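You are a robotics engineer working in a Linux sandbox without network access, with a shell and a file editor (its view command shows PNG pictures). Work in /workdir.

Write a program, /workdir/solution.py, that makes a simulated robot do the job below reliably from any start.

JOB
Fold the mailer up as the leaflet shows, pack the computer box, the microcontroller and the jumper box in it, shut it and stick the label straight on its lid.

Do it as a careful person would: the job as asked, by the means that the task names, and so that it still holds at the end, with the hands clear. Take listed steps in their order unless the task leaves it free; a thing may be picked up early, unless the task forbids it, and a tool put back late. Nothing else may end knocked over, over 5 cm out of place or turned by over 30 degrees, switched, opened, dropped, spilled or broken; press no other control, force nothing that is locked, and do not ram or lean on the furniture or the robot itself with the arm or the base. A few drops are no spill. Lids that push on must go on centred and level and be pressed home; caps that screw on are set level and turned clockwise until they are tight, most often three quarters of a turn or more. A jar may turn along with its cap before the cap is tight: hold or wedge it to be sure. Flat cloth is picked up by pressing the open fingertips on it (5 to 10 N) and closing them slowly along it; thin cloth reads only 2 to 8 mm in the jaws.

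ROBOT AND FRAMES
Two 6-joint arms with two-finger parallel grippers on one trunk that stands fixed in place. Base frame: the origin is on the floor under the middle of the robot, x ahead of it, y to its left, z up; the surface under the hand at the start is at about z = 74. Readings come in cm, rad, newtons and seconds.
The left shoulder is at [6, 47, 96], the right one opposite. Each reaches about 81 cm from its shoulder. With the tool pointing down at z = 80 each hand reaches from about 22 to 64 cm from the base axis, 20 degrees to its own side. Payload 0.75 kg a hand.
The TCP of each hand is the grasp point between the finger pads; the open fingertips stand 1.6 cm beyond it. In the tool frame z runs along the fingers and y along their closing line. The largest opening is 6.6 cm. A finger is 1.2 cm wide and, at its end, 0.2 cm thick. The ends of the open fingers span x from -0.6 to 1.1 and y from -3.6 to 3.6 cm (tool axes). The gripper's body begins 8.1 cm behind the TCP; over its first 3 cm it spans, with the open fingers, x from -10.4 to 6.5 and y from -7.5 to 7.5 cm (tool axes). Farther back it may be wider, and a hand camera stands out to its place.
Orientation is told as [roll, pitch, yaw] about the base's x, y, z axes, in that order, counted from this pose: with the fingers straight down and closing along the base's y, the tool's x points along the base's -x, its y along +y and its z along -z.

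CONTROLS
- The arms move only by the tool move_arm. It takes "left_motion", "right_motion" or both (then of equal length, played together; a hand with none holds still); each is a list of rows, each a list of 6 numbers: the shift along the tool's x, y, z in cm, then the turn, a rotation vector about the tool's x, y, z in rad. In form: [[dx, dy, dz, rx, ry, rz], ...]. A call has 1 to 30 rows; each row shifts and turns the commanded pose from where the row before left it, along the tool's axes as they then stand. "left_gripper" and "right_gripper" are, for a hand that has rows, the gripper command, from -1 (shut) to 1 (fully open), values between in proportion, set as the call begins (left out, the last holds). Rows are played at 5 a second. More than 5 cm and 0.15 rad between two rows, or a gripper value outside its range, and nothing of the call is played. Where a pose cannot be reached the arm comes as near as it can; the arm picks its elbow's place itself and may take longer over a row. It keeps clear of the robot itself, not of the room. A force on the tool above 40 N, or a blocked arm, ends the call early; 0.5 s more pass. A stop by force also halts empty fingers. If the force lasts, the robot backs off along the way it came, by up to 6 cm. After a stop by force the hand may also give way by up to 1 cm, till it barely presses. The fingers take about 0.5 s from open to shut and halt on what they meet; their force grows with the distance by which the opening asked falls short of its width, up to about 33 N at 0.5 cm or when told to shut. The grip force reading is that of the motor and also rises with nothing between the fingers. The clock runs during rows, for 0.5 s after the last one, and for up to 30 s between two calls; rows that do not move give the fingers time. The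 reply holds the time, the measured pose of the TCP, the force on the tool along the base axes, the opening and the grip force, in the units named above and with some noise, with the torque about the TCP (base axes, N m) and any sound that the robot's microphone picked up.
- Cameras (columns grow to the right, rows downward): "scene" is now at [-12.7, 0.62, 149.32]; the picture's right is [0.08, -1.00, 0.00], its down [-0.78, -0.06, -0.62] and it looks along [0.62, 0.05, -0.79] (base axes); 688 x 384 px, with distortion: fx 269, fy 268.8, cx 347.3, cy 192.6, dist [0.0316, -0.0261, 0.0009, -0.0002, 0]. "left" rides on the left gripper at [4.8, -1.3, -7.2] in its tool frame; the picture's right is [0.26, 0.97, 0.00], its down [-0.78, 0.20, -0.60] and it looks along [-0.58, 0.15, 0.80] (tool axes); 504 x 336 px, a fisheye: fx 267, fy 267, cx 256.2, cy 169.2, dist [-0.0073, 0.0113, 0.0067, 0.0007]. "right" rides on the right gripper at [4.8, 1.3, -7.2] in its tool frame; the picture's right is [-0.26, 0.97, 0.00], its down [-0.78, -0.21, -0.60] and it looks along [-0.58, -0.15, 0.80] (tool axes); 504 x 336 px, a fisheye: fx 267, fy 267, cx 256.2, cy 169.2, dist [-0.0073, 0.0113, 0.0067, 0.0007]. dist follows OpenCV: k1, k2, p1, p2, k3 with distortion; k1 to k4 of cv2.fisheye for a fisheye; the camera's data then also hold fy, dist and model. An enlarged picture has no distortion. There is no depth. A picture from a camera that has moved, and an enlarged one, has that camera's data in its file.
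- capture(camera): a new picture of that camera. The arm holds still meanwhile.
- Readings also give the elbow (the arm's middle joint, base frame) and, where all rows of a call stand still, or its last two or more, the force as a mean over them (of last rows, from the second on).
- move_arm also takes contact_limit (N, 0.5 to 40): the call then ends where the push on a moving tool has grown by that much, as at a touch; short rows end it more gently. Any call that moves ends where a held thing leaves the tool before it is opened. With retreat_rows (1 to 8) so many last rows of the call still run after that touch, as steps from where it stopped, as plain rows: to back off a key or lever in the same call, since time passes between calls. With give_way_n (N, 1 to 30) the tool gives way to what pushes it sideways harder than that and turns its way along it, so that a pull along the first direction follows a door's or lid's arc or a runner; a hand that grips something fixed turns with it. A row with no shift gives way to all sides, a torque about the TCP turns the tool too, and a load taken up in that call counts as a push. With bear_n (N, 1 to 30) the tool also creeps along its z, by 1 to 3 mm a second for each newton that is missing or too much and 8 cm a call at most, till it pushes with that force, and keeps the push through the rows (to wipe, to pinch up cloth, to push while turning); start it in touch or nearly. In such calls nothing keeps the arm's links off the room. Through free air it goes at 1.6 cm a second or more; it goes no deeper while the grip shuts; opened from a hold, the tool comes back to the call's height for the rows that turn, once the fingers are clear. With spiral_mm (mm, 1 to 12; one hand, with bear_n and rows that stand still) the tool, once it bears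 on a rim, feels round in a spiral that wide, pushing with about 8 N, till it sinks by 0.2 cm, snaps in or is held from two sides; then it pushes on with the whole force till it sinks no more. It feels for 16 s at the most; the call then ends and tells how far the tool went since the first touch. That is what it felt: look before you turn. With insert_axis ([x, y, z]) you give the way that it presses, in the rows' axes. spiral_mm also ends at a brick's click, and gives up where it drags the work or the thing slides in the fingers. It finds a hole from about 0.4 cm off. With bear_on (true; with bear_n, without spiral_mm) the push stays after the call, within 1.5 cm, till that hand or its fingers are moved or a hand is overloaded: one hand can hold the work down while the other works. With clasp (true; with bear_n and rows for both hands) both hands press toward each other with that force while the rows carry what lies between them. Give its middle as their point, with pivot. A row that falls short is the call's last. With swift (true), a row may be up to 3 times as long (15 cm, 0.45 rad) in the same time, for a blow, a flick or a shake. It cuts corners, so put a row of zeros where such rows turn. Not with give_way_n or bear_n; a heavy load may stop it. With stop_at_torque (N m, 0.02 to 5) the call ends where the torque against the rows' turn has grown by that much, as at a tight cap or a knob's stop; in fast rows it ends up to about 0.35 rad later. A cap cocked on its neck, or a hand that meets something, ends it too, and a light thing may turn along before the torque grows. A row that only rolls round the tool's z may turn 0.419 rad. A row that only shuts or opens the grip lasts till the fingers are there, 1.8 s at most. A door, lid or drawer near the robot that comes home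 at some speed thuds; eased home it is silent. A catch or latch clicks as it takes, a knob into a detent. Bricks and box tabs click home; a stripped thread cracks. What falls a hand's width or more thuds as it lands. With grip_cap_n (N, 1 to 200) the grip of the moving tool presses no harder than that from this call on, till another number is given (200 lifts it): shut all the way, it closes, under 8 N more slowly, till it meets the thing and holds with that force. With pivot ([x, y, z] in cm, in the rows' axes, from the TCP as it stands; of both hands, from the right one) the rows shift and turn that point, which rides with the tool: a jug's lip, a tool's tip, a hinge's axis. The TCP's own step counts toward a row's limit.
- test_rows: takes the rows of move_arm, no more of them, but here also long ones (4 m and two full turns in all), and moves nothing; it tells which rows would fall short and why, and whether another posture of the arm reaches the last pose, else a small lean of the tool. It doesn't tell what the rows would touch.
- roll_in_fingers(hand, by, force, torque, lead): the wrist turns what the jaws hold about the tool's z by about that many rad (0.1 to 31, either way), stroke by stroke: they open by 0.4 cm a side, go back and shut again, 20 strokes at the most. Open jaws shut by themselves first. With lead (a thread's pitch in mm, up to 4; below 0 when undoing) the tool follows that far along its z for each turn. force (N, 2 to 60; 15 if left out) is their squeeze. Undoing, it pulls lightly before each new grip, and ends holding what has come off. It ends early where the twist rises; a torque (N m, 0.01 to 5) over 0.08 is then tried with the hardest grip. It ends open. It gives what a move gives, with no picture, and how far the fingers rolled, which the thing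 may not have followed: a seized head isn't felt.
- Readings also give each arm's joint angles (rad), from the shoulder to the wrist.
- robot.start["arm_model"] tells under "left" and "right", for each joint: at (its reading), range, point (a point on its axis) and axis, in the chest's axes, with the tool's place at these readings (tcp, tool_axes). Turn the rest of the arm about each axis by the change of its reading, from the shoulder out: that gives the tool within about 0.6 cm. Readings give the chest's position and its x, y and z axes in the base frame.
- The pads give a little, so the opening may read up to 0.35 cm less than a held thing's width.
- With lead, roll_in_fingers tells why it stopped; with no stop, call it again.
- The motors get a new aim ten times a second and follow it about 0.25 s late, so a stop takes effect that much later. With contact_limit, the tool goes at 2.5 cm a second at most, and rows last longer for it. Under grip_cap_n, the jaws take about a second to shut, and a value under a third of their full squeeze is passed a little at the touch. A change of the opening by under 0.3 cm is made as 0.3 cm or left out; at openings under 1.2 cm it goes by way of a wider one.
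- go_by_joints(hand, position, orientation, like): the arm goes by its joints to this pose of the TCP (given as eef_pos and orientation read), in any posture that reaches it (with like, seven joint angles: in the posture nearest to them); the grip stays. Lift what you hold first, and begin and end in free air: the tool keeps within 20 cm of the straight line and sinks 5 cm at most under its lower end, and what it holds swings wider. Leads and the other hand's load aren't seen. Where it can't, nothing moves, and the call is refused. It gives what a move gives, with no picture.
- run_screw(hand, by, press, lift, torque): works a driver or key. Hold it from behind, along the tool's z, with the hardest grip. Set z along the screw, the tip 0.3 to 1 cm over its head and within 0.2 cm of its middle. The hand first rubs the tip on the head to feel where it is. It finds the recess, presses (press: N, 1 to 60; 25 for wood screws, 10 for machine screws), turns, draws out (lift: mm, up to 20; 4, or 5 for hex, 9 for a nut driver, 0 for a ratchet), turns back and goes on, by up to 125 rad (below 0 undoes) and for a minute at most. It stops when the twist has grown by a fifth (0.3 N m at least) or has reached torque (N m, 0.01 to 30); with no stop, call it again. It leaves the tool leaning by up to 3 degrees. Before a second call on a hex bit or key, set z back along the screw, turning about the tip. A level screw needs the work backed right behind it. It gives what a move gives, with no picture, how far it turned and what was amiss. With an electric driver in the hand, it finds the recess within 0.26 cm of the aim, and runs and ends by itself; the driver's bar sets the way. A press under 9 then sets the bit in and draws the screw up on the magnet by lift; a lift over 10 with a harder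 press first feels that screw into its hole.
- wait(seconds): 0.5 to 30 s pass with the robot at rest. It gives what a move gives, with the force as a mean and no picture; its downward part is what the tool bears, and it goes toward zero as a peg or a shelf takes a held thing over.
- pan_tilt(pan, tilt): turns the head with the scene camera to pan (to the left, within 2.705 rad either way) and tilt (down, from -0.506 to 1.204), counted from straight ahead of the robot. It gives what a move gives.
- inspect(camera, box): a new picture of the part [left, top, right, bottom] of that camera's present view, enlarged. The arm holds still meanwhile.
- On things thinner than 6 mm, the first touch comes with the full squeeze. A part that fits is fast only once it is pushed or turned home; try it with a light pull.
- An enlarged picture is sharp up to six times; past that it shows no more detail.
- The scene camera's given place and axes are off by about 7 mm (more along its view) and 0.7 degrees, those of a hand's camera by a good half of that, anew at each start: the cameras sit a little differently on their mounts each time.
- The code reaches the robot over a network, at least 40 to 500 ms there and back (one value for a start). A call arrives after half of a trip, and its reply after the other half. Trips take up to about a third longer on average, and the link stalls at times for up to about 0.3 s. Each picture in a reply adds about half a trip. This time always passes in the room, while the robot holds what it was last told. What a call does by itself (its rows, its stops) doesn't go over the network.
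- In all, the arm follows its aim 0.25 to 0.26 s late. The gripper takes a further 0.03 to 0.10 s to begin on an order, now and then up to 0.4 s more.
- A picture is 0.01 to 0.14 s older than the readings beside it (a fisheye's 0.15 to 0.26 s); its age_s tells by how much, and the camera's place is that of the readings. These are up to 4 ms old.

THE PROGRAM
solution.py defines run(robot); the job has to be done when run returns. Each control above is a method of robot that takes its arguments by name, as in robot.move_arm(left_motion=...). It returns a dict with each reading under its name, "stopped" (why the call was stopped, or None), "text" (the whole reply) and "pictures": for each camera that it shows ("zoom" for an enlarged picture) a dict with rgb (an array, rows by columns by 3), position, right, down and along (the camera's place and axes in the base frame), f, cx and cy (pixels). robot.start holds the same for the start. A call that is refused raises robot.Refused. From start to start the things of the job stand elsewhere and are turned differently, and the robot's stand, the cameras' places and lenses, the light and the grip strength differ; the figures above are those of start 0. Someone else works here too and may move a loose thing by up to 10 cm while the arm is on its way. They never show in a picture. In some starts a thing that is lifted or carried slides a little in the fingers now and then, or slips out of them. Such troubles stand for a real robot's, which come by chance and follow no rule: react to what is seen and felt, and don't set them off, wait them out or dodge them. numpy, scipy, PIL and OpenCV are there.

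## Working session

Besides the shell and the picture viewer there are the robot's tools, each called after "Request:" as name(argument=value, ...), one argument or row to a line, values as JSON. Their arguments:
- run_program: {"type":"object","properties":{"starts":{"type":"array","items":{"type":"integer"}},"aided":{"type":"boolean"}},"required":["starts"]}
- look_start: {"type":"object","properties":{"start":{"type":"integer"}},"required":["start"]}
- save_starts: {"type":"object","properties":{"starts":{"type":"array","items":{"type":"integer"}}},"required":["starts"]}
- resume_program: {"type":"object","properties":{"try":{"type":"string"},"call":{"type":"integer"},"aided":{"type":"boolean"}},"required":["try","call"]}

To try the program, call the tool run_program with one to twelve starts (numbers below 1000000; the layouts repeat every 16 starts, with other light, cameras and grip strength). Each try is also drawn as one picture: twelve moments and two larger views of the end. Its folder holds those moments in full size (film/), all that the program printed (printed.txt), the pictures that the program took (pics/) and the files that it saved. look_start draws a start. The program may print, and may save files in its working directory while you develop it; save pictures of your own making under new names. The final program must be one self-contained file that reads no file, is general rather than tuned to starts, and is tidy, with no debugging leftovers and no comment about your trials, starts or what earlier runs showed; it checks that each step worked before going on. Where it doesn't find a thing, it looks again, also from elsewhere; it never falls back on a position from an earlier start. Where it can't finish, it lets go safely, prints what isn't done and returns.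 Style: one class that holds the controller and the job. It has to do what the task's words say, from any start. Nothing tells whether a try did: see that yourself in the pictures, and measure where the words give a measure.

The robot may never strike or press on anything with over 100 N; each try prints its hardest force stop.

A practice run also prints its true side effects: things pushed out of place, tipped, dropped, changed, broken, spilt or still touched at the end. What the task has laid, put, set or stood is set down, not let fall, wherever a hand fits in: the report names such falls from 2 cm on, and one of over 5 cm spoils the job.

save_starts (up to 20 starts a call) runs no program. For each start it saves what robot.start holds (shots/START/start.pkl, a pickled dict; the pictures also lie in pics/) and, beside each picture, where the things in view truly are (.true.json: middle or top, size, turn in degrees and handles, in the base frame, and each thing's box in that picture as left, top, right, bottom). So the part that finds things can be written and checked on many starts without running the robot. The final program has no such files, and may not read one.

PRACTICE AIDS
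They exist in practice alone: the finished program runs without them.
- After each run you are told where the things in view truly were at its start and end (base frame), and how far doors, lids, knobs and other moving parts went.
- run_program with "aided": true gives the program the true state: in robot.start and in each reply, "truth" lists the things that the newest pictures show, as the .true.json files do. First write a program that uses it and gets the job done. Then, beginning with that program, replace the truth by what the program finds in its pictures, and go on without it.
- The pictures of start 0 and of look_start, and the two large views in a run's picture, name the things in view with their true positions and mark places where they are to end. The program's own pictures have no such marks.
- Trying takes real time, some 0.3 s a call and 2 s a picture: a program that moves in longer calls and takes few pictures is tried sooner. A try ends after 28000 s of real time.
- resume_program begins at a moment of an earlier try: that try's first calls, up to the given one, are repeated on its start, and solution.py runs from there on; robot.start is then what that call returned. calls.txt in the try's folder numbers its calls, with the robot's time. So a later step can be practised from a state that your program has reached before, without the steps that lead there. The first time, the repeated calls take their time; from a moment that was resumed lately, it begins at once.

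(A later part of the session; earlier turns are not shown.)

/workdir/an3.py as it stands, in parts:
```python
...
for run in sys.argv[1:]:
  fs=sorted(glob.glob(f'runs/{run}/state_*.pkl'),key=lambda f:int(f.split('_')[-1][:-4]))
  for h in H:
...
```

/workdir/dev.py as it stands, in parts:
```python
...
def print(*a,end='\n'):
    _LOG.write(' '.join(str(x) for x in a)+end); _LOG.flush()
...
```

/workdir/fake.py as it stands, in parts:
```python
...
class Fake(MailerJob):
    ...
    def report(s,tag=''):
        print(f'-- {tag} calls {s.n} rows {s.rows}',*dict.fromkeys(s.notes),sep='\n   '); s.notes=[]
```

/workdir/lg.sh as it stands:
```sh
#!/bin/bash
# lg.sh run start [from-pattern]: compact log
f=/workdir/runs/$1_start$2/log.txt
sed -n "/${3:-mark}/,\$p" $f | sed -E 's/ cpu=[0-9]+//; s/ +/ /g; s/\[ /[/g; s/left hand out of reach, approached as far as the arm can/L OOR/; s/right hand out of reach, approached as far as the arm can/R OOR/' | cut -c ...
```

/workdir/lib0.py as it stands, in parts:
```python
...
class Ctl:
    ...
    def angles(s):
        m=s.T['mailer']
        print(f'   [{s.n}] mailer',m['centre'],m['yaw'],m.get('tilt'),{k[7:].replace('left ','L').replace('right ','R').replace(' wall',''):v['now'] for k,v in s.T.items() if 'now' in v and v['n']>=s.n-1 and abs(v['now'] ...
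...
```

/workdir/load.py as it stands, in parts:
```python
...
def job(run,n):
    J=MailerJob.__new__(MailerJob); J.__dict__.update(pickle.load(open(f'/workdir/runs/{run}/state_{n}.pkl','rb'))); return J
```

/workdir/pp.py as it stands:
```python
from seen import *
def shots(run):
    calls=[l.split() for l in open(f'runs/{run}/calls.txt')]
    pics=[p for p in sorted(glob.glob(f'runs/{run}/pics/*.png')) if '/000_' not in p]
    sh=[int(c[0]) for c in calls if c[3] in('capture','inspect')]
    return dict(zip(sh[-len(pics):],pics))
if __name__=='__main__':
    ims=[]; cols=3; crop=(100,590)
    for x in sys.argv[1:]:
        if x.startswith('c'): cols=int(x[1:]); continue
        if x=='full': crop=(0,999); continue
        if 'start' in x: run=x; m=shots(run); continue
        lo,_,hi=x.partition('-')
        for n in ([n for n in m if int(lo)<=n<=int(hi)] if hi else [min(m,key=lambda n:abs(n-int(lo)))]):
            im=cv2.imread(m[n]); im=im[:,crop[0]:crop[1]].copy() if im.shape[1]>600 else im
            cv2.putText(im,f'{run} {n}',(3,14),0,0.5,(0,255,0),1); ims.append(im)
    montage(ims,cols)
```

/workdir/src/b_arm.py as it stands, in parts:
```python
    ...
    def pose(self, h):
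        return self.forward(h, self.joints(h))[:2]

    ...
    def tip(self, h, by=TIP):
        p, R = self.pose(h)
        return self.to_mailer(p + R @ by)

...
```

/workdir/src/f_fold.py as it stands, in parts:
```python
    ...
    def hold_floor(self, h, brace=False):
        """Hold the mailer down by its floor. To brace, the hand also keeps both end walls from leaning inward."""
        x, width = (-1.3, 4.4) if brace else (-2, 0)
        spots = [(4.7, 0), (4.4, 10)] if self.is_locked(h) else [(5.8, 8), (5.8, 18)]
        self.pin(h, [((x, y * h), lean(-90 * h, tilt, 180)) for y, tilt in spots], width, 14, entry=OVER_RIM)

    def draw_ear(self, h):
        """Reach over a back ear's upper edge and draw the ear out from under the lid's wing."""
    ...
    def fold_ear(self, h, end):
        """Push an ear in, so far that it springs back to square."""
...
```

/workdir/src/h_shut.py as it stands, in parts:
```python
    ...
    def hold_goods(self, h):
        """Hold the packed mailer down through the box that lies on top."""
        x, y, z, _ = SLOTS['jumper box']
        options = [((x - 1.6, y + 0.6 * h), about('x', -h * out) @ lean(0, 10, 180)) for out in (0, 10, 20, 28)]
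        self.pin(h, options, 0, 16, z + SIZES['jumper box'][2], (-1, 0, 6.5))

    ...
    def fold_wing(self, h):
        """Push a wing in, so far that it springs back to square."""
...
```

```bash
cd /workdir && ./lg.sh 079 7 "mark.*turn_ears_in (-1" 190 | head -60
```

```text
== mark 295 turn_ears_in (-1,) t=624.5
 [296] locate [34.2 8.7 -5.1] err [-0.2 0.4 -0.1] share 0.74 winL:0/11
 [300-305] draw_ear -1 M [34.4, 8.3] -5.0 {'Lwall top': 93, 'Linner': 86, 'Rback ear': 57, 'back': 90}
 NOTE 308 fold_ear:1184<turn_ears_in:1596 ['stopped in row 2 (right hand): the force on the tool passed its limit at 40 N (the readings are from after the stop); the commanded pose is now th
 NOTE 309 fold_ear:1185<turn_ears_in:1596 ['stopped in row 11 (right hand): the force on the tool passed its limit at 44 N (the readings are from after the stop); the commanded pose is now t
 [306-311] fold_ear -1 1 M [35.3, 11.2] 0.0 {}
 [312-318] fold_ear -1 -1 M [34.9, 11.5] -4.0 {}
 [325] locate [34.9 11.9 -4.3] err [-0.1 0.4 -0.3] share 0.76 winL:0/11
 [325-331] tow_mailer 
 [333] locate [33.4 8.6 -5.8] err [-0.1 0.3 0.2] share 0.75 winL:0/11
 [337-343] fold_ear -1 1 M [33.7, 8.3] -6.0 {'Rback ear': 90}
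 [344-349] fold_ear -1 -1 M [33.7, 8.4] -6.0 {'Rfront ear': 99}
 [355] locate [33.5 8.7 -5.7] err [-0.2 0.3 0.3] share 0.81 winL:0/11
== mark 355 stand_side (-1,) t=803.2
 [356] locate [33.5 8.7 -5.7] err [-0.2 0.3 0.3] share 0.77 winL:0/11
 w[363] prise:1081 r tip -0.2 -22.7 0.1 d -0.2 0.0 0.1 F -2 -4 8 w6.6 | 0 0 90 90 | M 0.1 -0.0 -0.1
 w[365] prise:1088 r tip -0.2 -22.0 0.1 d -0.2 -0.0 0.0 F -2 -12 2 w6.6 | 0 0 90 90 | M 0.1 -0.0 -0.1
 w[367] prise:1089 r tip -0.2 -19.3 5.1 d -0.3 -0.3 -0.5 F -3 -9 3 w6.6 | 16 42 90 90 | M 0.1 -0.0 -0.1
 w[369] prise:1090 r tip 0.3 -19.9 7.4 d 0.3 0.1 0.1 F 3 6 -1 w6.6 | 3 18 90 90 | M 0.1 -0.0 -0.1
 [360-373] raise_side -1 M [34.0, 8.6] -4.0 {'Rwall top': 5, 'Rinner': 19, 'Rlid wing': -9}
 [379] locate [33.8 9. -3.5] err [-0.2 0.4 0.5] share 0.83 winL:0/11 innR:17/19
== mark 379 lock_side (-1,) t=856.0
 [380] locate [33.8 9. -3.4] err [-0.2 0.4 0.6] share 0.83 winL:0/11
 w[387] roll_side:1252 r tip -1.2 -16.1 4.9 d -0.2 -0.1 0.0 F -2 -3 3 w3.19 | 41 5 19 | M 0.1 -0.1 -0.3
 w[389] roll_side:1253 r tip -1.3 -8.3 7.9 d -0.2 0.0 -0.1 F -4 -6 3 w3.17 | 90 12 26 | M 0.1 -0.1 -0.3
 w[391] roll_side:1254 r tip -1.4 -7.6 7.1 d -0.3 0.1 -0.5 F -1 -4 8 w3.31 | 90 47 35 | M 0.1 -0.1 -0.3
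 w[393] roll_side:1255 r tip -1.3 -7.6 6.1 d -0.3 -0.2 -0.9 F -1 -3 9 w3.34 | 89 91 30 | M 0.1 -0.1 -0.3
 w[395] roll_side:1256 r tip -1.3 -7.4 5.7 d -0.3 0.1 -0.6 F -2 -5 19 w3.58 | 90 100 25 | M 0.1 -0.1 -0.3
 w[398] roll_side:1258 r tip -1.3 -7.3 7.3 d -0.3 0.1 0.0 F 1 -2 -7 w3.29 | 90 59 20 | M 0.1 0.0 -0.3
 w[400] roll_glide r tip -0.7 -7.1 5.1 d 0.2 -0.1 0.1 F 3 -1 -3 w4.8 | 90 73 22 | M 0.1 0.0 -0.3
 w[402] roll_glide r tip -0.9 -7.0 3.7 d -0.0 -0.0 -0.2 F -1 -6 5 w4.87 | 88 91 28 | M 0.1 0.0 -0.3
 w[404] roll_glide r tip -1.0 -6.7 2.7 d -0.1 0.2 0.0 F -1 -7 5 w4.85 | 90 99 32 | M 0.1 0.0 -0.3
 w[406] roll_glide r tip -1.0 -6.8 1.9 d -0.1 0.5 0.2 F -1 -5 4 w4.42 | 90 99 42 | M 0.1 0.0 -0.3
 w[408] roll_glide r tip -1.1 -8.0 1.9 d -0.2 0.5 0.3 F -1 -5 2 w3.67 | 90 99 60 | M 0.1 0.0 -0.3
 w[413] roll_side:1273 r tip -1.4 -7.8 2.1 d -0.3 0.7 0.4 F -1 -3 2 w2.93 | 89 93 67 | M 0.1 0.0 -0.3
 w[418] roll_side:1273 r tip -1.3 -7.8 2.1 d -0.3 0.7 0.4 F 0 3 2 w2.66 | 89 84 77 | M 0.1 0.0 -0.3
 w[423] roll_side:1273 r tip -1.3 -7.8 2.1 d -0.3 0.7 0.4 F 0 -1 2 w2.28 | 89 79 87 | M 0.1 0.0 -0.3
 w[427] roll_side:1268 r tip -1.1 -8.3 2.0 d -0.1 0.2 0.5 F -5 -11 34 w0.86 | 90 71 109 | M 0.1 0.1 0.7
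 w[429] roll_side:1269 r tip -1.2 -8.3 2.1 d -0.2 0.2 0.4 F 1 4 -2 w0.86 | 90 72 109 | M 0.1 0.1 0.7
 w[432] roll_side:1273 r tip -1.2 -8.0 2.1 d -0.2 0.5 0.4 F 1 2 -3 w1.56 | 90 69 109 | M 0.2 0.1 0.7
 w[435] roll_side:1275 r tip -1.3 -8.1 8.8 d -0.2 0.4 0.3 F 0 -0 -4 w2.47 | 90 69 109 | M 0.2 0.1 0.7
 [384-435] roll_side -1 M [34.1, 8.8] -3.0 {'Rwall top': 69, 'Rinner': 109, 'Router': 90, 'Rfront ear': 90, 'front': 89}
 [436-439] seat_side -1 
 [445] locate [33.9 9.1 -3. ] err [-0.1 0.3 0. ] share 0.84 winL:0/11
== mark 445 pack ('computer box',) t=967.7
 [446] locate [33.9 9.1 -3.1] err [-0.1 0.3 -0.1] share 0.73 winL:0/11
 [446-452] tow_mailer 
 [454] locate [33.2 6.5 -6.2] err [-0.2 0.3 -0.2] share 0.73 winL:0/11 winR:0/-8
 [458] computer box scene [51.1 29.1 -74.8] err [-0.2 0.5 0.2]
 [460] computer box hand None err None
 BAD thing [41.7, 25.7, 74.8] -75.0 0
setback: the computer box is no longer where it was
 at carry:1330 < _f:1828 < pack:1639 < persist:1534
 setback M [33.4, 6.2] -6.0 {}
 [468] locate [33.3 6.5 -6.2] err [-0.1 0.3 -0.2] share 0.73 winL:0/11
 [469] packed computer box False (array([6.3, 20. , 0.8]), -69, 0)
 [472] computer box scene [41.5 26.1 -74.1] err [-0.2 0.4 0.9]
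 [474] computer box hand [41.5 26.1 -74.7] err [-0.2 0.4 0.3]
 [472-483] carry computer box [33.9 8.6 74.3 -6.2] 6 
 [485] locate [33.3 6.5 -6.2] err [-0.1 0.3 -0.2] share 0.72 winL:0/11
```

```bash
cd /workdir && for s in 5 7 15 8 0 1 12 2 11 4 6 9; do ./lg.sh 079 $s mark 230 | awk -v S=$s '
/ w\[.*roll_/ { split($0,a,"|"); n=split(a[1],b," "); ang=a[2]; gsub(/^ | $/,"",ang); gsub(/ /,"/",ang); tag=b[2]; sub(/roll_side:12/,"",tag); sub(/roll_glide/,"g",tag); if(tag=="52"){line=S b[3]":"; g=0}; if(tag=="g"){g++; if(g<5) next}; if(tag=="53"||tag=="54"||tag=="55"||tag=="69") next; line=line" "tag"="ang; if(tag=="68"||tag=="73") line=line"("b[n]" F"b[n-1]")"; }
/NOTE.*(roll_side|seat_side)/ { if($0~/click/) line=line" CLICK"; else if($0~/force/) line=line" STOP"}
/\] seat_side/ {print line; line=""}'; done
```

```text
5l: 52=41/8/13 56=91/95/27 58=90/69/15 g=90/99/60 CLICK 68=90/81/100(w0.84 F32) 75=90/81/98
5r: 52=40/12/6 56=89/98/22 58=88/58/10 g=89/98/63 68=90/80/101(w0.84 F31) CLICK 75=90/80/100
7l: 52=44/3/21 56=90/96/30 58=90/62/22 g=90/98/60 73=89/86/75(w2.78 F2) CLICK 68=90/81/100(w0.84 F32) 75=90/81/98
7r: 52=41/5/19 56=90/100/25 58=90/59/20 g=90/99/60 73=89/93/67(w2.93 F2) 73=89/84/77(w2.66 F2) 73=89/79/87(w2.28 F2) 68=90/71/109(w0.86 F34) 73=90/69/109(w1.56 F-3) 75=90/69/109
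15l: 52=42/9/13 56=90/99/24 58=90/59/14 g=89/98/63 73=90/69/109(w2.04 F-0) CLICK 68=90/80/100(w0.82 F30) 75=90/80/99
15r: 52=42/2/20 56=90/99/27 58=90/59/20 g=90/99/59 73=89/81/80(w2.75 F0) 68=90/76/104(w0.82 F36) 73=90/80/100(w1.53 F-2) CLICK 68=90/81/100(w0.85 F35) 75=90/81/98
8l: 52=40/15/4 56=90/100/21 58=90/62/9 g=90/98/61 73=89/94/68(w2.98 F2) 73=89/87/76(w2.73 F2) 73=89/80/86(w2.41 F2) CLICK 68=90/81/99(w0.85 F27) 75=90/82/98
8r: 52=40/16/5 56=90/100/20 58=90/69/10 g=90/99/54 73=89/98/60(w3.11 F6) 73=89/94/65(w3.0 F7) 73=89/91/69(w2.94 F6) 73=89/88/74(w2.86 F5) 75=56/61/43
8r: 52=49/59/43 STOP 56=85/72/56 58=61/59/43 g=65/35/84 STOP 73=63/44/74(w5.24 F32) 73=63/38/80(w5.31 F30) STOP 73=61/47/71(w5.0 F29) 73=61/40/79(w5.18 F32) 75=42/57/52
0l: 52=41/9/9 56=90/99/22 58=90/66/10 g=90/99/60 CLICK 68=90/80/100(w0.86 F32) 75=90/80/99
0r: 52=40/9/11 56=90/99/23 58=90/63/12 g=90/99/57 73=89/87/74(w2.81 F5) STOP 68=90/72/109(w0.86 F2) 73=90/70/109(w1.55 F-1) 68=90/77/103(w0.86 F22) 73=90/78/102(w1.58 F-3) CLICK 68=90/82/99(w0.82 F28) 75=90/82/98
1l: 52=42/8/10 56=91/96/25 58=90/58/11 g=90/98/59 73=89/88/72(w2.85 F0) 73=89/84/77(w2.59 F-0) CLICK 68=90/80/100(w0.85 F31) 75=90/80/99
1r: 52=40/12/6 56=90/100/20 58=90/63/9 g=90/99/58 STOP 68=90/71/109(w0.85 F4) 73=89/73/99(w1.52 F1) 68=90/70/110(w0.82 F25) 73=90/70/109(w1.53 F-3) CLICK 68=90/81/99(w0.83 F26) 75=90/81/98
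12l: 52=41/14/3 56=90/99/19 58=89/71/10 g=89/98/61 CLICK 68=90/81/100(w0.82 F32) 75=90/81/98
12r: 52=39/9/5 56=90/99/20 58=89/65/9 g=89/98/63 STOP 68=90/72/108(w0.83 F2) 73=90/78/101(w1.53 F-4) CLICK 68=90/80/100(w0.85 F24) 75=90/81/99
2l: 52=42/6/15 56=89/97/27 58=90/57/16 g=89/98/62 73=90/69/109(w2.55 F1) CLICK 68=90/81/100(w0.86 F27) 75=90/81/98
2r: 52=41/1/20 56=90/100/27 58=90/59/20 g=90/99/61 73=89/90/71(w2.84 F2) 68=90/71/109(w0.81 F35) 73=90/69/109(w1.52 F-3) 68=90/78/102(w0.86 F33) 73=90/78/101(w1.56 F-3) CLICK 68=90/80/100(w0.86 F34) 75=90/80/99
11l: 52=41/4/18 56=89/98/26 58=90/58/19 g=89/98/60 CLICK 68=90/81/99(w0.85 F31) 75=90/82/98
11r: 52=41/7/14 56=90/100/23 58=90/64/14 g=90/99/60 68=90/76/105(w0.82 F33) 73=90/80/99(w1.53 F-3) CLICK 68=90/81/99(w0.88 F35) 75=90/81/98
4l: 52=42/6/15 56=90/99/24 58=90/58/16 g=90/99/60 73=89/92/68(w2.99 F2) 73=89/82/79(w2.83 F2) 73=89/80/84(w2.63 F-1) 73=89/76/93(w2.16 F-0) 75=52/58/55
4l: 52=51/58/55 56=89/94/57 58=90/59/55 g=89/78/87 CLICK 68=90/81/99(w0.86 F26) 75=90/82/98
4r: 52=41/4/16 56=91/100/24 58=90/72/18 g=90/99/58 73=89/94/65(w3.04 F-1) 73=89/90/70(w2.94 F-0) 73=89/85/77(w2.76 F-1) 73=89/81/83(w2.55 F-1) 75=52/59/50
4r: 52=49/59/50 56=88/91/56 58=90/59/50 g=88/80/79 68=90/71/109(w0.86 F26) 73=90/69/109(w1.56 F-3) CLICK 68=90/82/98(w0.88 F22) 75=90/82/97
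6l: 52=40/14/3 56=88/99/23 58=90/58/10 g=90/99/60 73=89/94/67(w2.95 F2) 73=89/90/72(w2.86 F2) CLICK 68=90/81/99(w0.85 F28) 75=90/82/98
6r: 52=40/13/3 56=90/97/16 58=90/58/8 g=90/99/60 73=89/94/68(w2.88 F2) 73=89/88/73(w2.81 F3) 73=89/84/79(w2.65 F3) 68=90/71/109(w0.85 F37) 73=90/78/101(w1.55 F-2) 75=90/78/101 CLICK
9l: 52=38/16/1 56=90/95/26 58=90/60/12 g=90/99/59 68=90/75/105(w0.84 F32) 73=90/79/100(w1.54 F-3) CLICK 68=90/81/99(w0.84 F28) 75=90/81/98
9r: 52=40/14/6 56=90/100/20 58=90/70/10 g=90/99/56 73=89/86/74(w2.89 F1) 68=90/71/109(w0.86 F37) 73=90/78/101(w1.54 F-3) CLICK 68=90/80/100(w0.86 F36) 75=90/80/99
```

```bash
cd /workdir && for s in 9 2 1 5; do echo "## $s"; ./lg.sh 079 $s "lock_side (-1" 130 | grep -E "roll_side:12(68|69|73|75)|NOTE|glide" | tail -n +5 | head -12; done; echo "## left 5, 0";  for s in 5 0; do ./lg.sh 079 $s "lock_side (1" 130 | grep -E "roll_side:12(68|69|73|75)|NOTE|glide" | tail -n +5 | head -4; done
```

```text
## 9
 w[440] roll_glide r tip -1.2 -7.7 1.9 d -0.2 0.8 0.3 F -1 -2 3 w3.86 | 90 99 56 | M -0.0 -0.0 0.3
 w[445] roll_side:1273 r tip -1.3 -7.7 2.0 d -0.2 0.8 0.3 F -1 -2 1 w2.89 | 89 86 74 | M -0.0 -0.0 0.3
 w[449] roll_side:1268 r tip -1.1 -8.3 2.0 d -0.1 0.2 0.5 F -5 -4 37 w0.86 | 90 71 109 | M 0.1 0.1 0.3
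 w[451] roll_side:1269 r tip -1.2 -8.3 1.9 d -0.2 0.2 0.2 F -0 3 -2 w0.84 | 90 71 109 | M 0.1 0.1 0.3
 w[454] roll_side:1273 r tip -1.1 -8.1 2.1 d -0.1 0.4 0.4 F 1 2 -3 w1.54 | 90 78 101 | M 0.1 0.1 0.3
 NOTE 455 set_grip:367<roll_side:1265 ['heard: click, click']
 w[458] roll_side:1268 r tip -1.0 -8.2 2.0 d -0.0 0.3 0.5 F -7 -15 36 w0.86 | 90 80 100 | M 0.1 0.1 0.3
 w[460] roll_side:1269 r tip -1.1 -8.3 2.0 d -0.1 0.2 0.3 F 1 1 0 w0.86 | 90 80 100 | M 0.1 0.1 0.3
 w[463] roll_side:1275 r tip -1.3 -8.3 8.5 d -0.2 0.2 0.0 F 0 -0 -4 w2.45 | 90 80 99 | M 0.1 0.1 0.3
 NOTE 603 shut_lid:1435<shut:1661 ['stopped in row 3 (left hand): the held thing left the tool; the commanded pose is now the meas
## 2
 w[371] roll_glide r tip -1.1 -8.0 1.8 d -0.3 0.5 0.2 F -2 -5 1 w3.63 | 90 99 61 | M 0.1 -0.1 -0.3
 w[376] roll_side:1273 r tip -1.3 -7.8 2.0 d -0.3 0.7 0.3 F -0 -1 2 w2.84 | 89 90 71 | M 0.1 -0.1 -0.3
 w[380] roll_side:1268 r tip -1.2 -8.2 2.0 d -0.2 0.3 0.5 F -6 -10 35 w0.81 | 90 71 109 | M 0.1 0.0 -0.3
 w[382] roll_side:1269 r tip -1.3 -8.3 1.9 d -0.3 0.2 0.2 F -1 -0 -0 w0.81 | 90 72 109 | M 0.1 0.0 -0.3
 w[385] roll_side:1273 r tip -1.3 -8.0 2.0 d -0.3 0.5 0.3 F 1 4 -3 w1.52 | 90 69 109 | M 0.1 0.0 -0.3
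 w[389] roll_side:1268 r tip -1.2 -8.2 2.0 d -0.2 0.3 0.5 F -4 -9 33 w0.86 | 90 78 102 | M 0.2 0.0 -0.3
 w[391] roll_side:1269 r tip -1.3 -8.2 1.9 d -0.2 0.3 0.2 F -1 -2 0 w0.86 | 90 78 102 | M 0.2 0.0 -0.3
 w[394] roll_side:1273 r tip -1.3 -8.0 2.0 d -0.3 0.5 0.3 F 0 1 -3 w1.56 | 90 78 101 | M 0.2 0.0 -0.3
 NOTE 395 set_grip:367<roll_side:1265 ['heard: click, click']
 w[398] roll_side:1268 r tip -1.2 -8.2 2.0 d -0.1 0.3 0.5 F -6 -10 34 w0.86 | 90 80 100 | M 0.2 0.0 0.7
 w[400] roll_side:1269 r tip -1.2 -8.2 2.0 d -0.2 0.3 0.3 F -0 -1 0 w0.86 | 90 80 100 | M 0.2 0.0 -0.3
 w[403] roll_side:1275 r tip -1.1 -8.3 8.6 d -0.1 0.2 0.1 F -1 -0 -4 w2.44 | 90 80 99 | M 0.2 0.0 -0.3
## 1
 w[393] roll_glide r tip -1.1 -7.8 2.1 d -0.2 0.7 0.4 F -1 -2 3 w3.74 | 90 99 58 | M 0.0 -0.1 -0.1
 NOTE 396 roll_side:1268<lock_side:1624 ['stopped in row 7 (right hand): the force on the tool passed its limit at 42 N (the readi
 w[397] roll_side:1268 r tip -1.1 -8.3 2.1 d 0.0 0.0 0.0 F -2 -3 4 w0.85 | 90 71 109 | M 0.1 -0.1 -0.1
 w[399] roll_side:1269 r tip -0.9 -8.1 2.2 d 0.1 0.4 0.5 F 0 1 3 w0.85 | 90 71 109 | M 0.1 0.1 1.9
 w[402] roll_side:1273 r tip -0.9 -8.1 2.1 d 0.1 0.4 0.4 F -1 -0 1 w1.52 | 89 73 99 | M 0.1 -0.1 1.9
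 w[406] roll_side:1268 r tip -0.7 -8.2 2.1 d 0.3 0.2 0.5 F -4 -8 25 w0.82 | 90 70 110 | M 0.3 0.1 1.9
 w[408] roll_side:1269 r tip -0.7 -8.2 2.2 d 0.3 0.3 0.5 F 3 6 -7 w0.83 | 90 70 110 | M 0.3 0.0 0.9
 w[411] roll_side:1273 r tip -0.8 -8.1 2.5 d 0.2 0.3 0.8 F 0 2 -3 w1.53 | 90 70 109 | M 0.3 0.0 0.9
 NOTE 414 roll_side:1268<lock_side:1624 ['heard: click, click']
 w[415] roll_side:1268 r tip -0.7 -8.2 2.3 d 0.3 0.3 0.7 F -5 -4 26 w0.83 | 90 81 99 | M 0.4 0.0 0.9
 w[417] roll_side:1269 r tip -0.7 -8.2 2.3 d 0.3 0.2 0.6 F 2 5 -0 w0.83 | 90 81 100 | M 0.4 0.0 0.9
 w[420] roll_side:1275 r tip -0.8 -8.2 9.3 d 0.2 0.2 0.8 F -0 -0 -3 w2.54 | 90 81 98 | M 0.4 0.0 0.9
## 5
 w[391] roll_glide r tip -1.0 -8.1 1.9 d -0.1 0.4 0.3 F -0 -1 3 w3.7 | 89 98 63 | M -0.0 0.1 -0.1
 w[395] roll_side:1268 r tip -1.2 -8.2 1.9 d -0.2 0.3 0.4 F -5 -7 31 w0.84 | 90 80 101 | M -0.0 -0.0 -0.1
 NOTE 396 roll_side:1269<lock_side:1624 ['heard: click, click']
 w[397] roll_side:1269 r tip -1.2 -8.2 2.1 d -0.2 0.3 0.4 F 2 5 -3 w0.84 | 90 80 101 | M -0.0 -0.0 -0.1
 w[400] roll_side:1275 r tip -1.4 -8.5 8.4 d -0.4 0.1 -0.1 F -0 0 -3 w2.52 | 90 80 100 | M -0.0 -0.0 -0.1
 NOTE 429 travel:518<carry:1337 ['stopped in row 5 (left hand): the held thing left the tool; the commanded pose is now the measur
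 NOTE 557 shut_lid:1435<shut:1661 ['stopped in row 4 (left hand): the held thing left the tool; the commanded pose is now the meas
## left 5, 0
 w[289] roll_glide l tip -0.7 8.0 1.8 d 0.1 -0.5 0.1 F -2 1 2 w3.7 | 90 99 60 | M 0.0 0.0 -0.0
 NOTE 292 roll_side:1268<lock_side:1624 ['heard: click, click']
 w[293] roll_side:1268 l tip -0.8 8.5 1.6 d 0.2 -0.0 0.1 F -5 7 32 w0.84 | 90 81 100 | M 0.0 0.0 -0.0
 w[295] roll_side:1269 l tip -0.9 8.6 1.7 d 0.1 0.0 -0.0 F 2 -1 -6 w0.84 | 90 81 99 | M 0.0 0.0 -0.0
 w[271] roll_glide l tip -0.9 7.9 1.8 d -0.1 -0.5 0.1 F -3 2 1 w3.86 | 90 99 60 | M 0.0 -0.2 -0.9
 NOTE 274 roll_side:1268<lock_side:1624 ['heard: click, click']
 w[275] roll_side:1268 l tip -0.8 8.3 1.7 d 0.2 -0.2 0.2 F -5 7 32 w0.86 | 90 80 100 | M 0.1 -0.2 -0.9
 w[277] roll_side:1269 l tip -0.9 8.2 1.8 d 0.1 -0.3 0.1 F 1 -0 -4 w0.82 | 90 80 100 | M 0.1 -0.2 -0.9
```

```bash
cd /workdir && cat load.py fake.py | head -90; sed -n '300,312p' runs/079_start7/calls.txt | cut -c1-250; ls runs/079_start7 | head -50 | tr '\n' ' '
```

```text
import glob,re,ast,pickle,time,sys,types,json
exec(''.join(open(f).read() for f in sorted(glob.glob('/workdir/src/[a-y]_*.py'))))
np.set_printoptions(precision=2,suppress=True,linewidth=200)
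def loadpic(f):
    c=json.load(open(f.replace('.png','.json'))); c['rgb']=cv2.imread(f)[:,:,::-1].copy(); return c
def job(run,n):
    J=MailerJob.__new__(MailerJob); J.__dict__.update(pickle.load(open(f'/workdir/runs/{run}/state_{n}.pkl','rb'))); return J
# offline dry run: ideal arms, reports tight spots
from load import *
class Fake(MailerJob):
    lim=0.8; card=False; quiet=False
    def __init__(s,run='062_start3',n=294):
        s.__dict__.update(pickle.load(open(f'/workdir/runs/{run}/state_{n}.pkl','rb'))); s.w={1:0,-1:0}; s.strip=(-99,99,75); s.label_grip=vec(*LABEL_GRIP); s.n=0; s.rows=0; s.notes=[]; s.held=0.3
        s.reading['stopped']=None
    def joints(s,h): return s.goal[h][0]
    def width(s,h): return s.w[h]
    def force(s,h): return -s.goal[h][1]
    def anchor(s,h): pass
    def call(s,control,**k): s.n+=1; return {}
    def where(s):
        f=sys._getframe(); out=[]
        while f:
            if f.f_code.co_name not in('where','call','move','run_paths','swing','run','<module>','lean_on','glide') and f.f_locals.get('self') is s: out.append(f'{f.f_code.co_name}:{f.f_lineno}')
            f=f.f_back
        return '<'.join(out[:2])
    def run_paths(s,paths,grip=None,carrying=False,**o):
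        w=s.where()
        for h,g in (grip or {}).items(): s.w[h]=g or (s.held if 'grip_cap_n' in o else 0)
        if 'roll_side' in w and o.get('grip_cap_n')==200: s.clicks+=2
        for h,path in paths.items():
            s.n+=1+len(path)//31; s.rows+=len(path); card=s.card or w.startswith('travel')
            sol=s.solids(h); N=['deck','table']+list(s.things)+['mat','cells','case','frames']+list(map(str,PANELS))+['hand']*12; P=s.hand_points(s.w[h]); G=[]
            Q=np.array([s.goal[h][0]]+[q for q,_ in path]); jump=np.abs(np.diff(Q,axis=0)).max()
            for q,push in path[::2]+path[-1:]:
                g=s.gaps(h,q,P,sol); p,R,_,_=s.forward(h,q); p2,R2=s.order(h,q,push); qq=s.inverse(h,p2,R2,q)
                if qq is None: s.notes.append(f'{w} h{h} command out of reach')
                else: g[0]=s.gaps(h,qq,P,[c[:1] for c in sol])[0]-1.2
                g[1]+=1.6
                if not w.startswith('travel'): g[6+len(s.things):6+len(s.things)+len(PANELS)]=s.gaps(h,q,P[P[:,2]<-5],sol)[6+len(s.things):6+len(s.things)+len(PANELS)] if s.card else 9
                G.append(g)
            g=np.min(G,0); bad=[(N[i],round(float(g[i]),1)) for i in np.argsort(g)[:3] if g[i]<s.lim and not(N[i] in ITEMS and g[i]>-1.0 and ('carry' in w or 'pin' in w))]
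            if bad or jump>0.35: s.notes.append(f'{w} h{h} {bad}'+(f' jump {jump:.2f}' if jump>0.35 else ''))
            s.goal[h]=path[-1]
        return True
    def jump(s,h,p,R,bend=1): s.goal[h]=s.posture(h,p,R,bend),np.zeros(3)
    def report(s,tag=''):
        print(f'-- {tag} calls {s.n} rows {s.rows}',*dict.fromkeys(s.notes),sep='\n   '); s.notes=[]
300 636.3 s move_arm
301 641.0 s move_arm
302 642.3 s move_arm
303 644.7 s move_arm
304 649.0 s move_arm
305 650.8 s move_arm
306 651.2 s inspect
307 656.4 s move_arm
308 658.0 s move_arm
309 661.0 s move_arm
310 672.0 s wait
311 674.4 s move_arm
312 674.8 s inspect
calls.txt film film.png log.txt pics printed.txt seen.pkl solution.py state_0.pkl state_135.pkl state_168.pkl state_204.pkl state_229.pkl state_295.pkl state_34.pkl state_355.pkl state_379.pkl state_445.pkl state_486.pkl state_50.pkl state_503.pkl state_520.pkl state_544.pkl state_560.pkl state_623.pkl state_65.pkl 
```

```bash
cd /workdir && cat > t41.py <<'E'
from fake import *
F=Fake('079_start7',295); print(F.place,{k:v.round(1) for k,v in F.things.items()},{str(k):round(v) for k,v in F.angles.items()}); F.strip=job('079_start7',295).strip; print(F.strip); F.lim=2.5; F.card=True
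F.hold_floor(1); F.report('hold')
F.draw_ear(-1); F.report('draw'); F.fold_ear(-1,1); F.report('fold')
E
OMP_NUM_THREADS=1 python3 t41.py; python3 pp.py 079_start7 296 306 312; sed -n '1,12p' runs/079_start7/printed.txt | cut -c1-200; grep -n "side effect\|pushed\|moved" runs/079_start7/printed.txt | head
```

```text
[34.24  8.86 -5.01] {'microcontroller': array([ 32.7, -21.6,  74. ,   0.5]), 'label': array([ 39.6, -16.4,  81.5, -94.9]), 'feeder': array([ 45.6, -16.9,  74. ,  -4.9]), 'jumper box': array([59. , 31.9, 74. , 84.3]), 'computer box': array([ 51.1,  29.1,  74. , -74.8])} {"('ear', 1, 1)": 87, "('ear', -1, 1)": 96, "('wall', 1)": 87, "('wall', -1)": 86, "('outer', 1)": 90, "('inner', 1)": 90, "('top', 1)": 90}
(np.float64(-25.5), np.float64(34.0), np.float64(63.0))
-- hold calls 4 rows 25
   pin:547<hold_floor:1148 h1 [('lid', 0.5), ("('wing', 1)", 0.5), ('tuck', 1.2)]
   pin:548<hold_floor:1148 h1 [('lid', 0.5), ("('wing', 1)", 0.5), ("('top', 1)", 0.8)]
   pin:550<hold_floor:1148 h1 [('lid', 0.5), ("('wing', 1)", 0.5), ("('top', 1)", 0.8)]
-- draw calls 8 rows 67
   travel:518<draw_ear:1159 h-1 [("('wing', -1)", 1.9)]
   draw_ear:1160 h-1 [("('wing', -1)", 2.0), ('label', 2.0), ("('ear', -1, -1)", 2.1)]
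   draw_ear:1161 h-1 [("('ear', -1, -1)", 1.3)]
   draw_ear:1162 h-1 [("('ear', -1, -1)", 1.8)]
-- fold calls 13 rows 102
   travel:518<fold_ear:1183 h-1 [('label', 1.2), ('feeder', 1.2), ("('wing', -1)", 2.2)]
   fold_ear:1184 h-1 [('feeder', 0.1), ('label', 0.1), ("('wing', -1)", 0.7)]
   fold_ear:1185 h-1 [("('wing', -1)", -0.1), ('lid', 0.0), ('label', 0.2)]
   fold_ear:1187 h-1 [('label', 0.2), ("('wing', -1)", 0.6), ("('ear', 1, -1)", 0.8)]
```

View /workdir/tmp/b.png

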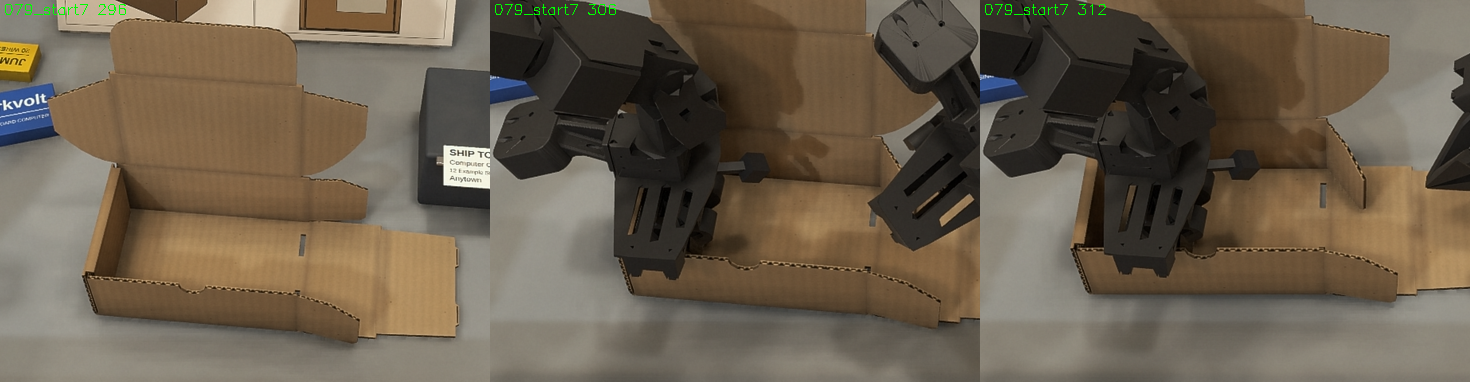

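```bash
cd /workdir && ./lg.sh 079 2 "mark.*turn_wing_in (1" 190 | head -40; for s in 5 7 15 0 1 12 11 4 6 9; do ./lg.sh 079 $s "mark.*turn_wing_in (1" 150 | grep -E "fold_wing" | tr '\n' ' '; echo; done
```

```text
== mark 474 turn_wing_in (1,) t=834.8
 [475] locate [33.2 6.4 -6.1] err [-0.1 0.4 0.9] share 0.81 winL:12/11
 [475-481] tow_mailer 
 [483] locate [33.2 9.1 -6.7] err [-0.1 0.4 0.3] share 0.83 winL:12/11
 [487-492] fold_wing 1 M [33.3, 8.7] -7.0 {'Rwall top': 93, 'Rinner': 87, 'Llid wing': 93, 'lid': -2}
 [498] locate [33.2 9.2 -6.8] err [-0.1 0.4 0.2] share 0.82 winL:92/93
== mark 498 turn_wing_in (-1,) t=898.4
 [499] locate [33.2 9.2 -6.8] err [-0.1 0.4 0.2] share 0.83 
 [515-520] fold_wing -1 M [33.1, 9.6] -29.0 {'Llid wing': 75, 'back': 90, 'lid': 17, 'Rlid wing': -3}
 [526] locate [33. 10. -28.4] err [-0.1 0.4 0.6] share 0.62 winL:92/75
setback: a wing did not stay in
 at turn_wing_in:1653 < persist:1534
 setback M [33.1, 9.6] -29.0 {}
 [532] locate [33.1 10. -28.3] err [-0. 0.4 0.7] share 0.62 winL:92/75
 [532-538] tow_mailer 
 [540] locate [33.1 9.5 -6.5] err [-0.1 0.4 0.5] share 0.67 winL:92/75
 [544-549] fold_wing -1 M [32.8, 9.0] -29.0 {'front': 86, 'lid': 20, 'Rlid wing': 2, 'tuck flap': 137}
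 [555] locate [33.5 9. -33.4] err [-0.1 0.4 0.6] share 0.72 winL:92/76
 [555-561] tow_mailer 
 [563] locate [33.1 9.4 -7.9] err [-0.1 0.4 0.1] share 0.67 winL:92/76
setback: a wing did not stay in
 at turn_wing_in:1653 < persist:1534 < persist:1820 < run:1690
 setback M [33.2, 9.0] -8.0 {}
Not done: folding the right wing; shutting the lid; sticking the label on
== mark 568 end t=1052.6
 [501-506] fold_wing 1 M [33.1, 6.5] -6.0 {'Llid wing': 95}  [518-523] fold_wing -1 M [33.2, 6.5] -6.0 {'Rlid wing': 99} 
 [533-538] fold_wing 1 M [33.5, 8.5] -6.0 {'Llid wing': 93, 'lid': -2}  [549-554] fold_wing -1 M [33.6, 8.5] -6.0 {'Rwall top': 55, 'Rinner': 63, 'Rlid wing': 99} 
 [474-479] fold_wing 1 M [35.1, 4.0] -6.0 {'Rwall top': 93, 'Rinner': 87, 'Llid wing': 95}  [490-495] fold_wing -1 M [35.1, 4.0] -6.0 {'lid': -1, 'Rlid wing': 99} 
 [481-486] fold_wing 1 M [33.4, -1.2] -8.0 {'Llid wing': 95, 'lid': -2, 'Rinner': 93, 'Rwall top': 86}  [497-503] fold_wing -1 M [33.4, -1.2] -8.0 {'Rlid wing': 98} 
 [495-500] fold_wing 1 M [34.7, -0.2] -3.0 {'Llid wing': 92}  [511-516] fold_wing -1 M [34.8, -0.1] -3.0 {'Rlid wing': 98} 
 [516-522] fold_wing 1 M [33.8, -0.5] -6.0 {'back': 89, 'Llid wing': 96}  [533-538] fold_wing -1 M [33.8, -0.5] -6.0 {'Rlid wing': 95} 
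 [550-555] fold_wing 1 M [33.5, 6.5] -6.0 {'Rinner': 87, 'Rwall top': 93, 'Llid wing': 95}  [567-572] fold_wing -1 M [33.5, 6.6] -6.0 {'Rlid wing': 99} 
 [667-673] fold_wing 1 M [33.7, 6.8] -6.0 {'Rwall top': 87, 'Rinner': 92, 'Llid wing': 96, 'lid': -2}  [684-689] fold_wing -1 M [33.9, 6.9] -6.0 {'Rlid wing': 99} 
 [499-504] fold_wing 1 M [33.5, 4.6] -4.0 {'Rwall top': 91, 'Rinner': 88, 'Llid wing': 92}  [515-520] fold_wing -1 M [33.5, 4.6] -4.0 {'Rlid wing': 98} 
 [545-550] fold_wing 1 M [33.9, 6.8] -6.0 {'Rinner': 88, 'Rwall top': 92, 'back': 89, 'lid': -2, 'Llid wing': 93}  [562-568] fold_wing -1 M [34.0, 6.8] -6.0 {'Rlid wing': 97} 
```

```bash
cd /workdir && cat > t41.py <<'E'
from fake import *
for run,n in (('079_start2',498),('079_start7',544),('079_start5',510)):
    import glob
    n=min((int(f.split('_')[-1][:-4]) for f in glob.glob(f'runs/{run}/state_*.pkl')),key=lambda k:abs(k-n))
    F=Fake(run,n); print(run,n,F.place,F.work_place,{k:v.round(1) for k,v in F.things.items()},{str(k):round(v) for k,v in F.angles.items()}); F.strip=job(run,n).strip; print(F.strip); F.lim=2.5; F.card=True
    F.hold_goods(1); print(F.tip(1),F.pose(1)[1].round(2)); F.report('hold')
    F.fold_wing(-1); F.report('fold')
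E
OMP_NUM_THREADS=1 python3 t41.py; python3 pp.py 079_start2 499 521 526; sed -n '500,521p' runs/079_start2/calls.txt | cut -c1-250 | tr '\n' ';'
```

```text
079_start2 498 [33.25  9.17 -6.77] [33.45  9.2  -6.  ] {'label': array([ 42.3, -17.1,  81.5, -81.5]), 'feeder': array([ 48.2, -16.3,  74. ,   8.5])} {"('ear', 1, 1)": 86, "('ear', -1, 1)": 92, "('wall', 1)": 88, "('wall', -1)": 89, "('outer', 1)": 90, "('inner', 1)": 90, "('top', 1)": 90, "('ear', 1, -1)": 90, "('ear', -1, -1)": 86, "('outer', -1)": 90, "('inner', -1)": 90, "('top', -1)": 90, 'lid': 1, "('wing', 1)": 92}
(np.float64(-25.5), np.float64(34.5), np.float64(64.0))
[-1.2   2.41  3.77] [[ 0.98 -0.11  0.13]
 [-0.06 -0.93 -0.35]
 [ 0.16  0.34 -0.93]]
-- hold calls 4 rows 38
   travel:518<pin:546 h1 [("('wing', 1)", 1.1)]
   pin:547<hold_goods:1359 h1 [("('wing', 1)", -0.0)]
   pin:548<hold_goods:1359 h1 [("('wing', 1)", -0.0), ("('top', 1)", 2.2), ("('wall', -1)", 2.3)]
   pin:550<hold_goods:1359 h1 [("('wing', 1)", -0.0), ('deck', 2.0), ("('top', 1)", 2.2)]
-- fold calls 9 rows 70
   fold_wing:1397 h-1 [("('wing', -1)", 1.6)]
   fold_wing:1398 h-1 [("('wing', -1)", -0.1), ('lid', 1.8), ('tuck', 2.5)]
   fold_wing:1400 h-1 [("('wing', -1)", -0.1)]
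079_start7 544 [33.41  8.9  -6.22] [33.4  8.7 -6. ] {'label': array([ 39.6, -16.4,  81.5, -94.9]), 'feeder': array([ 45.6, -16.9,  74. ,  -4.9])} {"('ear', 1, 1)": 87, "('ear', -1, 1)": 96, "('wall', 1)": 88, "('wall', -1)": 88, "('outer', 1)": 90, "('inner', 1)": 90, "('top', 1)": 90, "('ear', 1, -1)": 90, "('ear', -1, -1)": 96, "('outer', -1)": 90, "('inner', -1)": 90, "('top', -1)": 90, 'lid': -2, "('wing', 1)": 94}
(np.float64(-25.5), np.float64(34.0), np.float64(63.0))
[-1.2   2.4   3.73] [[ 0.98 -0.11  0.15]
 [-0.08 -0.98 -0.19]
 [ 0.17  0.17 -0.97]]
-- hold calls 4 rows 38
   travel:518<pin:546 h1 [("('wing', 1)", 1.7)]
   pin:547<hold_goods:1359 h1 [("('wing', 1)", 0.0)]
   pin:548<hold_goods:1359 h1 [("('wing', 1)", 0.0)]
   pin:550<hold_goods:1359 h1 [("('wing', 1)", 0.1)]
-- fold calls 9 rows 70
   fold_wing:1397 h-1 [("('wing', -1)", 1.6)]
   fold_wing:1398 h-1 [("('wing', -1)", -0.1), ('label', 1.6), ('lid', 1.8)]
   fold_wing:1400 h-1 [("('wing', -1)", -0.1), ('label', 1.3), ('feeder', 2.5)]
079_start5 513 [33.32  6.35 -6.46] [33.4  8.2 -6. ] {'label': array([ 41.8, -18.6,  81.5, -89.6]), 'feeder': array([ 47.8, -18.5,  74. ,   0.4])} {"('ear', 1, 1)": 86, "('ear', -1, 1)": 94, "('wall', 1)": 88, "('wall', -1)": 90, "('outer', 1)": 90, "('inner', 1)": 90, "('top', 1)": 90, "('ear', 1, -1)": 90, "('ear', -1, -1)": 82, "('outer', -1)": 90, "('inner', -1)": 90, "('top', -1)": 90, 'lid': 1, "('wing', 1)": 95}
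(np.float64(-26.0), np.float64(33.5), np.float64(64.5))
[-1.2   2.4   3.73] [[ 0.98 -0.11  0.15]
 [-0.08 -0.98 -0.19]
 [ 0.17  0.17 -0.97]]
-- hold calls 4 rows 38
   travel:518<pin:546 h1 [("('wing', 1)", 1.8)]
   pin:547<hold_goods:1359 h1 [("('wing', 1)", 0.0)]
   pin:548<hold_goods:1359 h1 [("('wing', 1)", 0.0)]
   pin:550<hold_goods:1359 h1 [("('wing', 1)", 0.0)]
-- fold calls 9 rows 70
   fold_wing:1397 h-1 [("('wing', -1)", 1.6)]
   fold_wing:1398 h-1 [("('wing', -1)", -0.1), ('lid', 1.8), ('tuck', 2.5)]
   fold_wing:1400 h-1 [("('wing', -1)", -0.1)]
500 906.2 s move_arm;501 907.6 s move_arm;502 908.8 s move_arm;503 910.2 s move_arm;504 911.5 s move_arm;505 912.9 s move_arm;506 914.0 s move_arm;507 915.4 s move_arm;508 916.6 s move_arm;509 917.9 s move_arm;510 919.3 s move_arm;511 920.7 s move_arm;512 921.7 s move_arm;513 923.1 s move_arm;514 924.2 s move_arm;515 925.6 s move_arm;516 927.8 s move_arm;517 929.2 s move_arm;518 932.8 s move_arm;519 943.4 s wait;520 945.2 s move_arm;521 945.2 s inspect;
```

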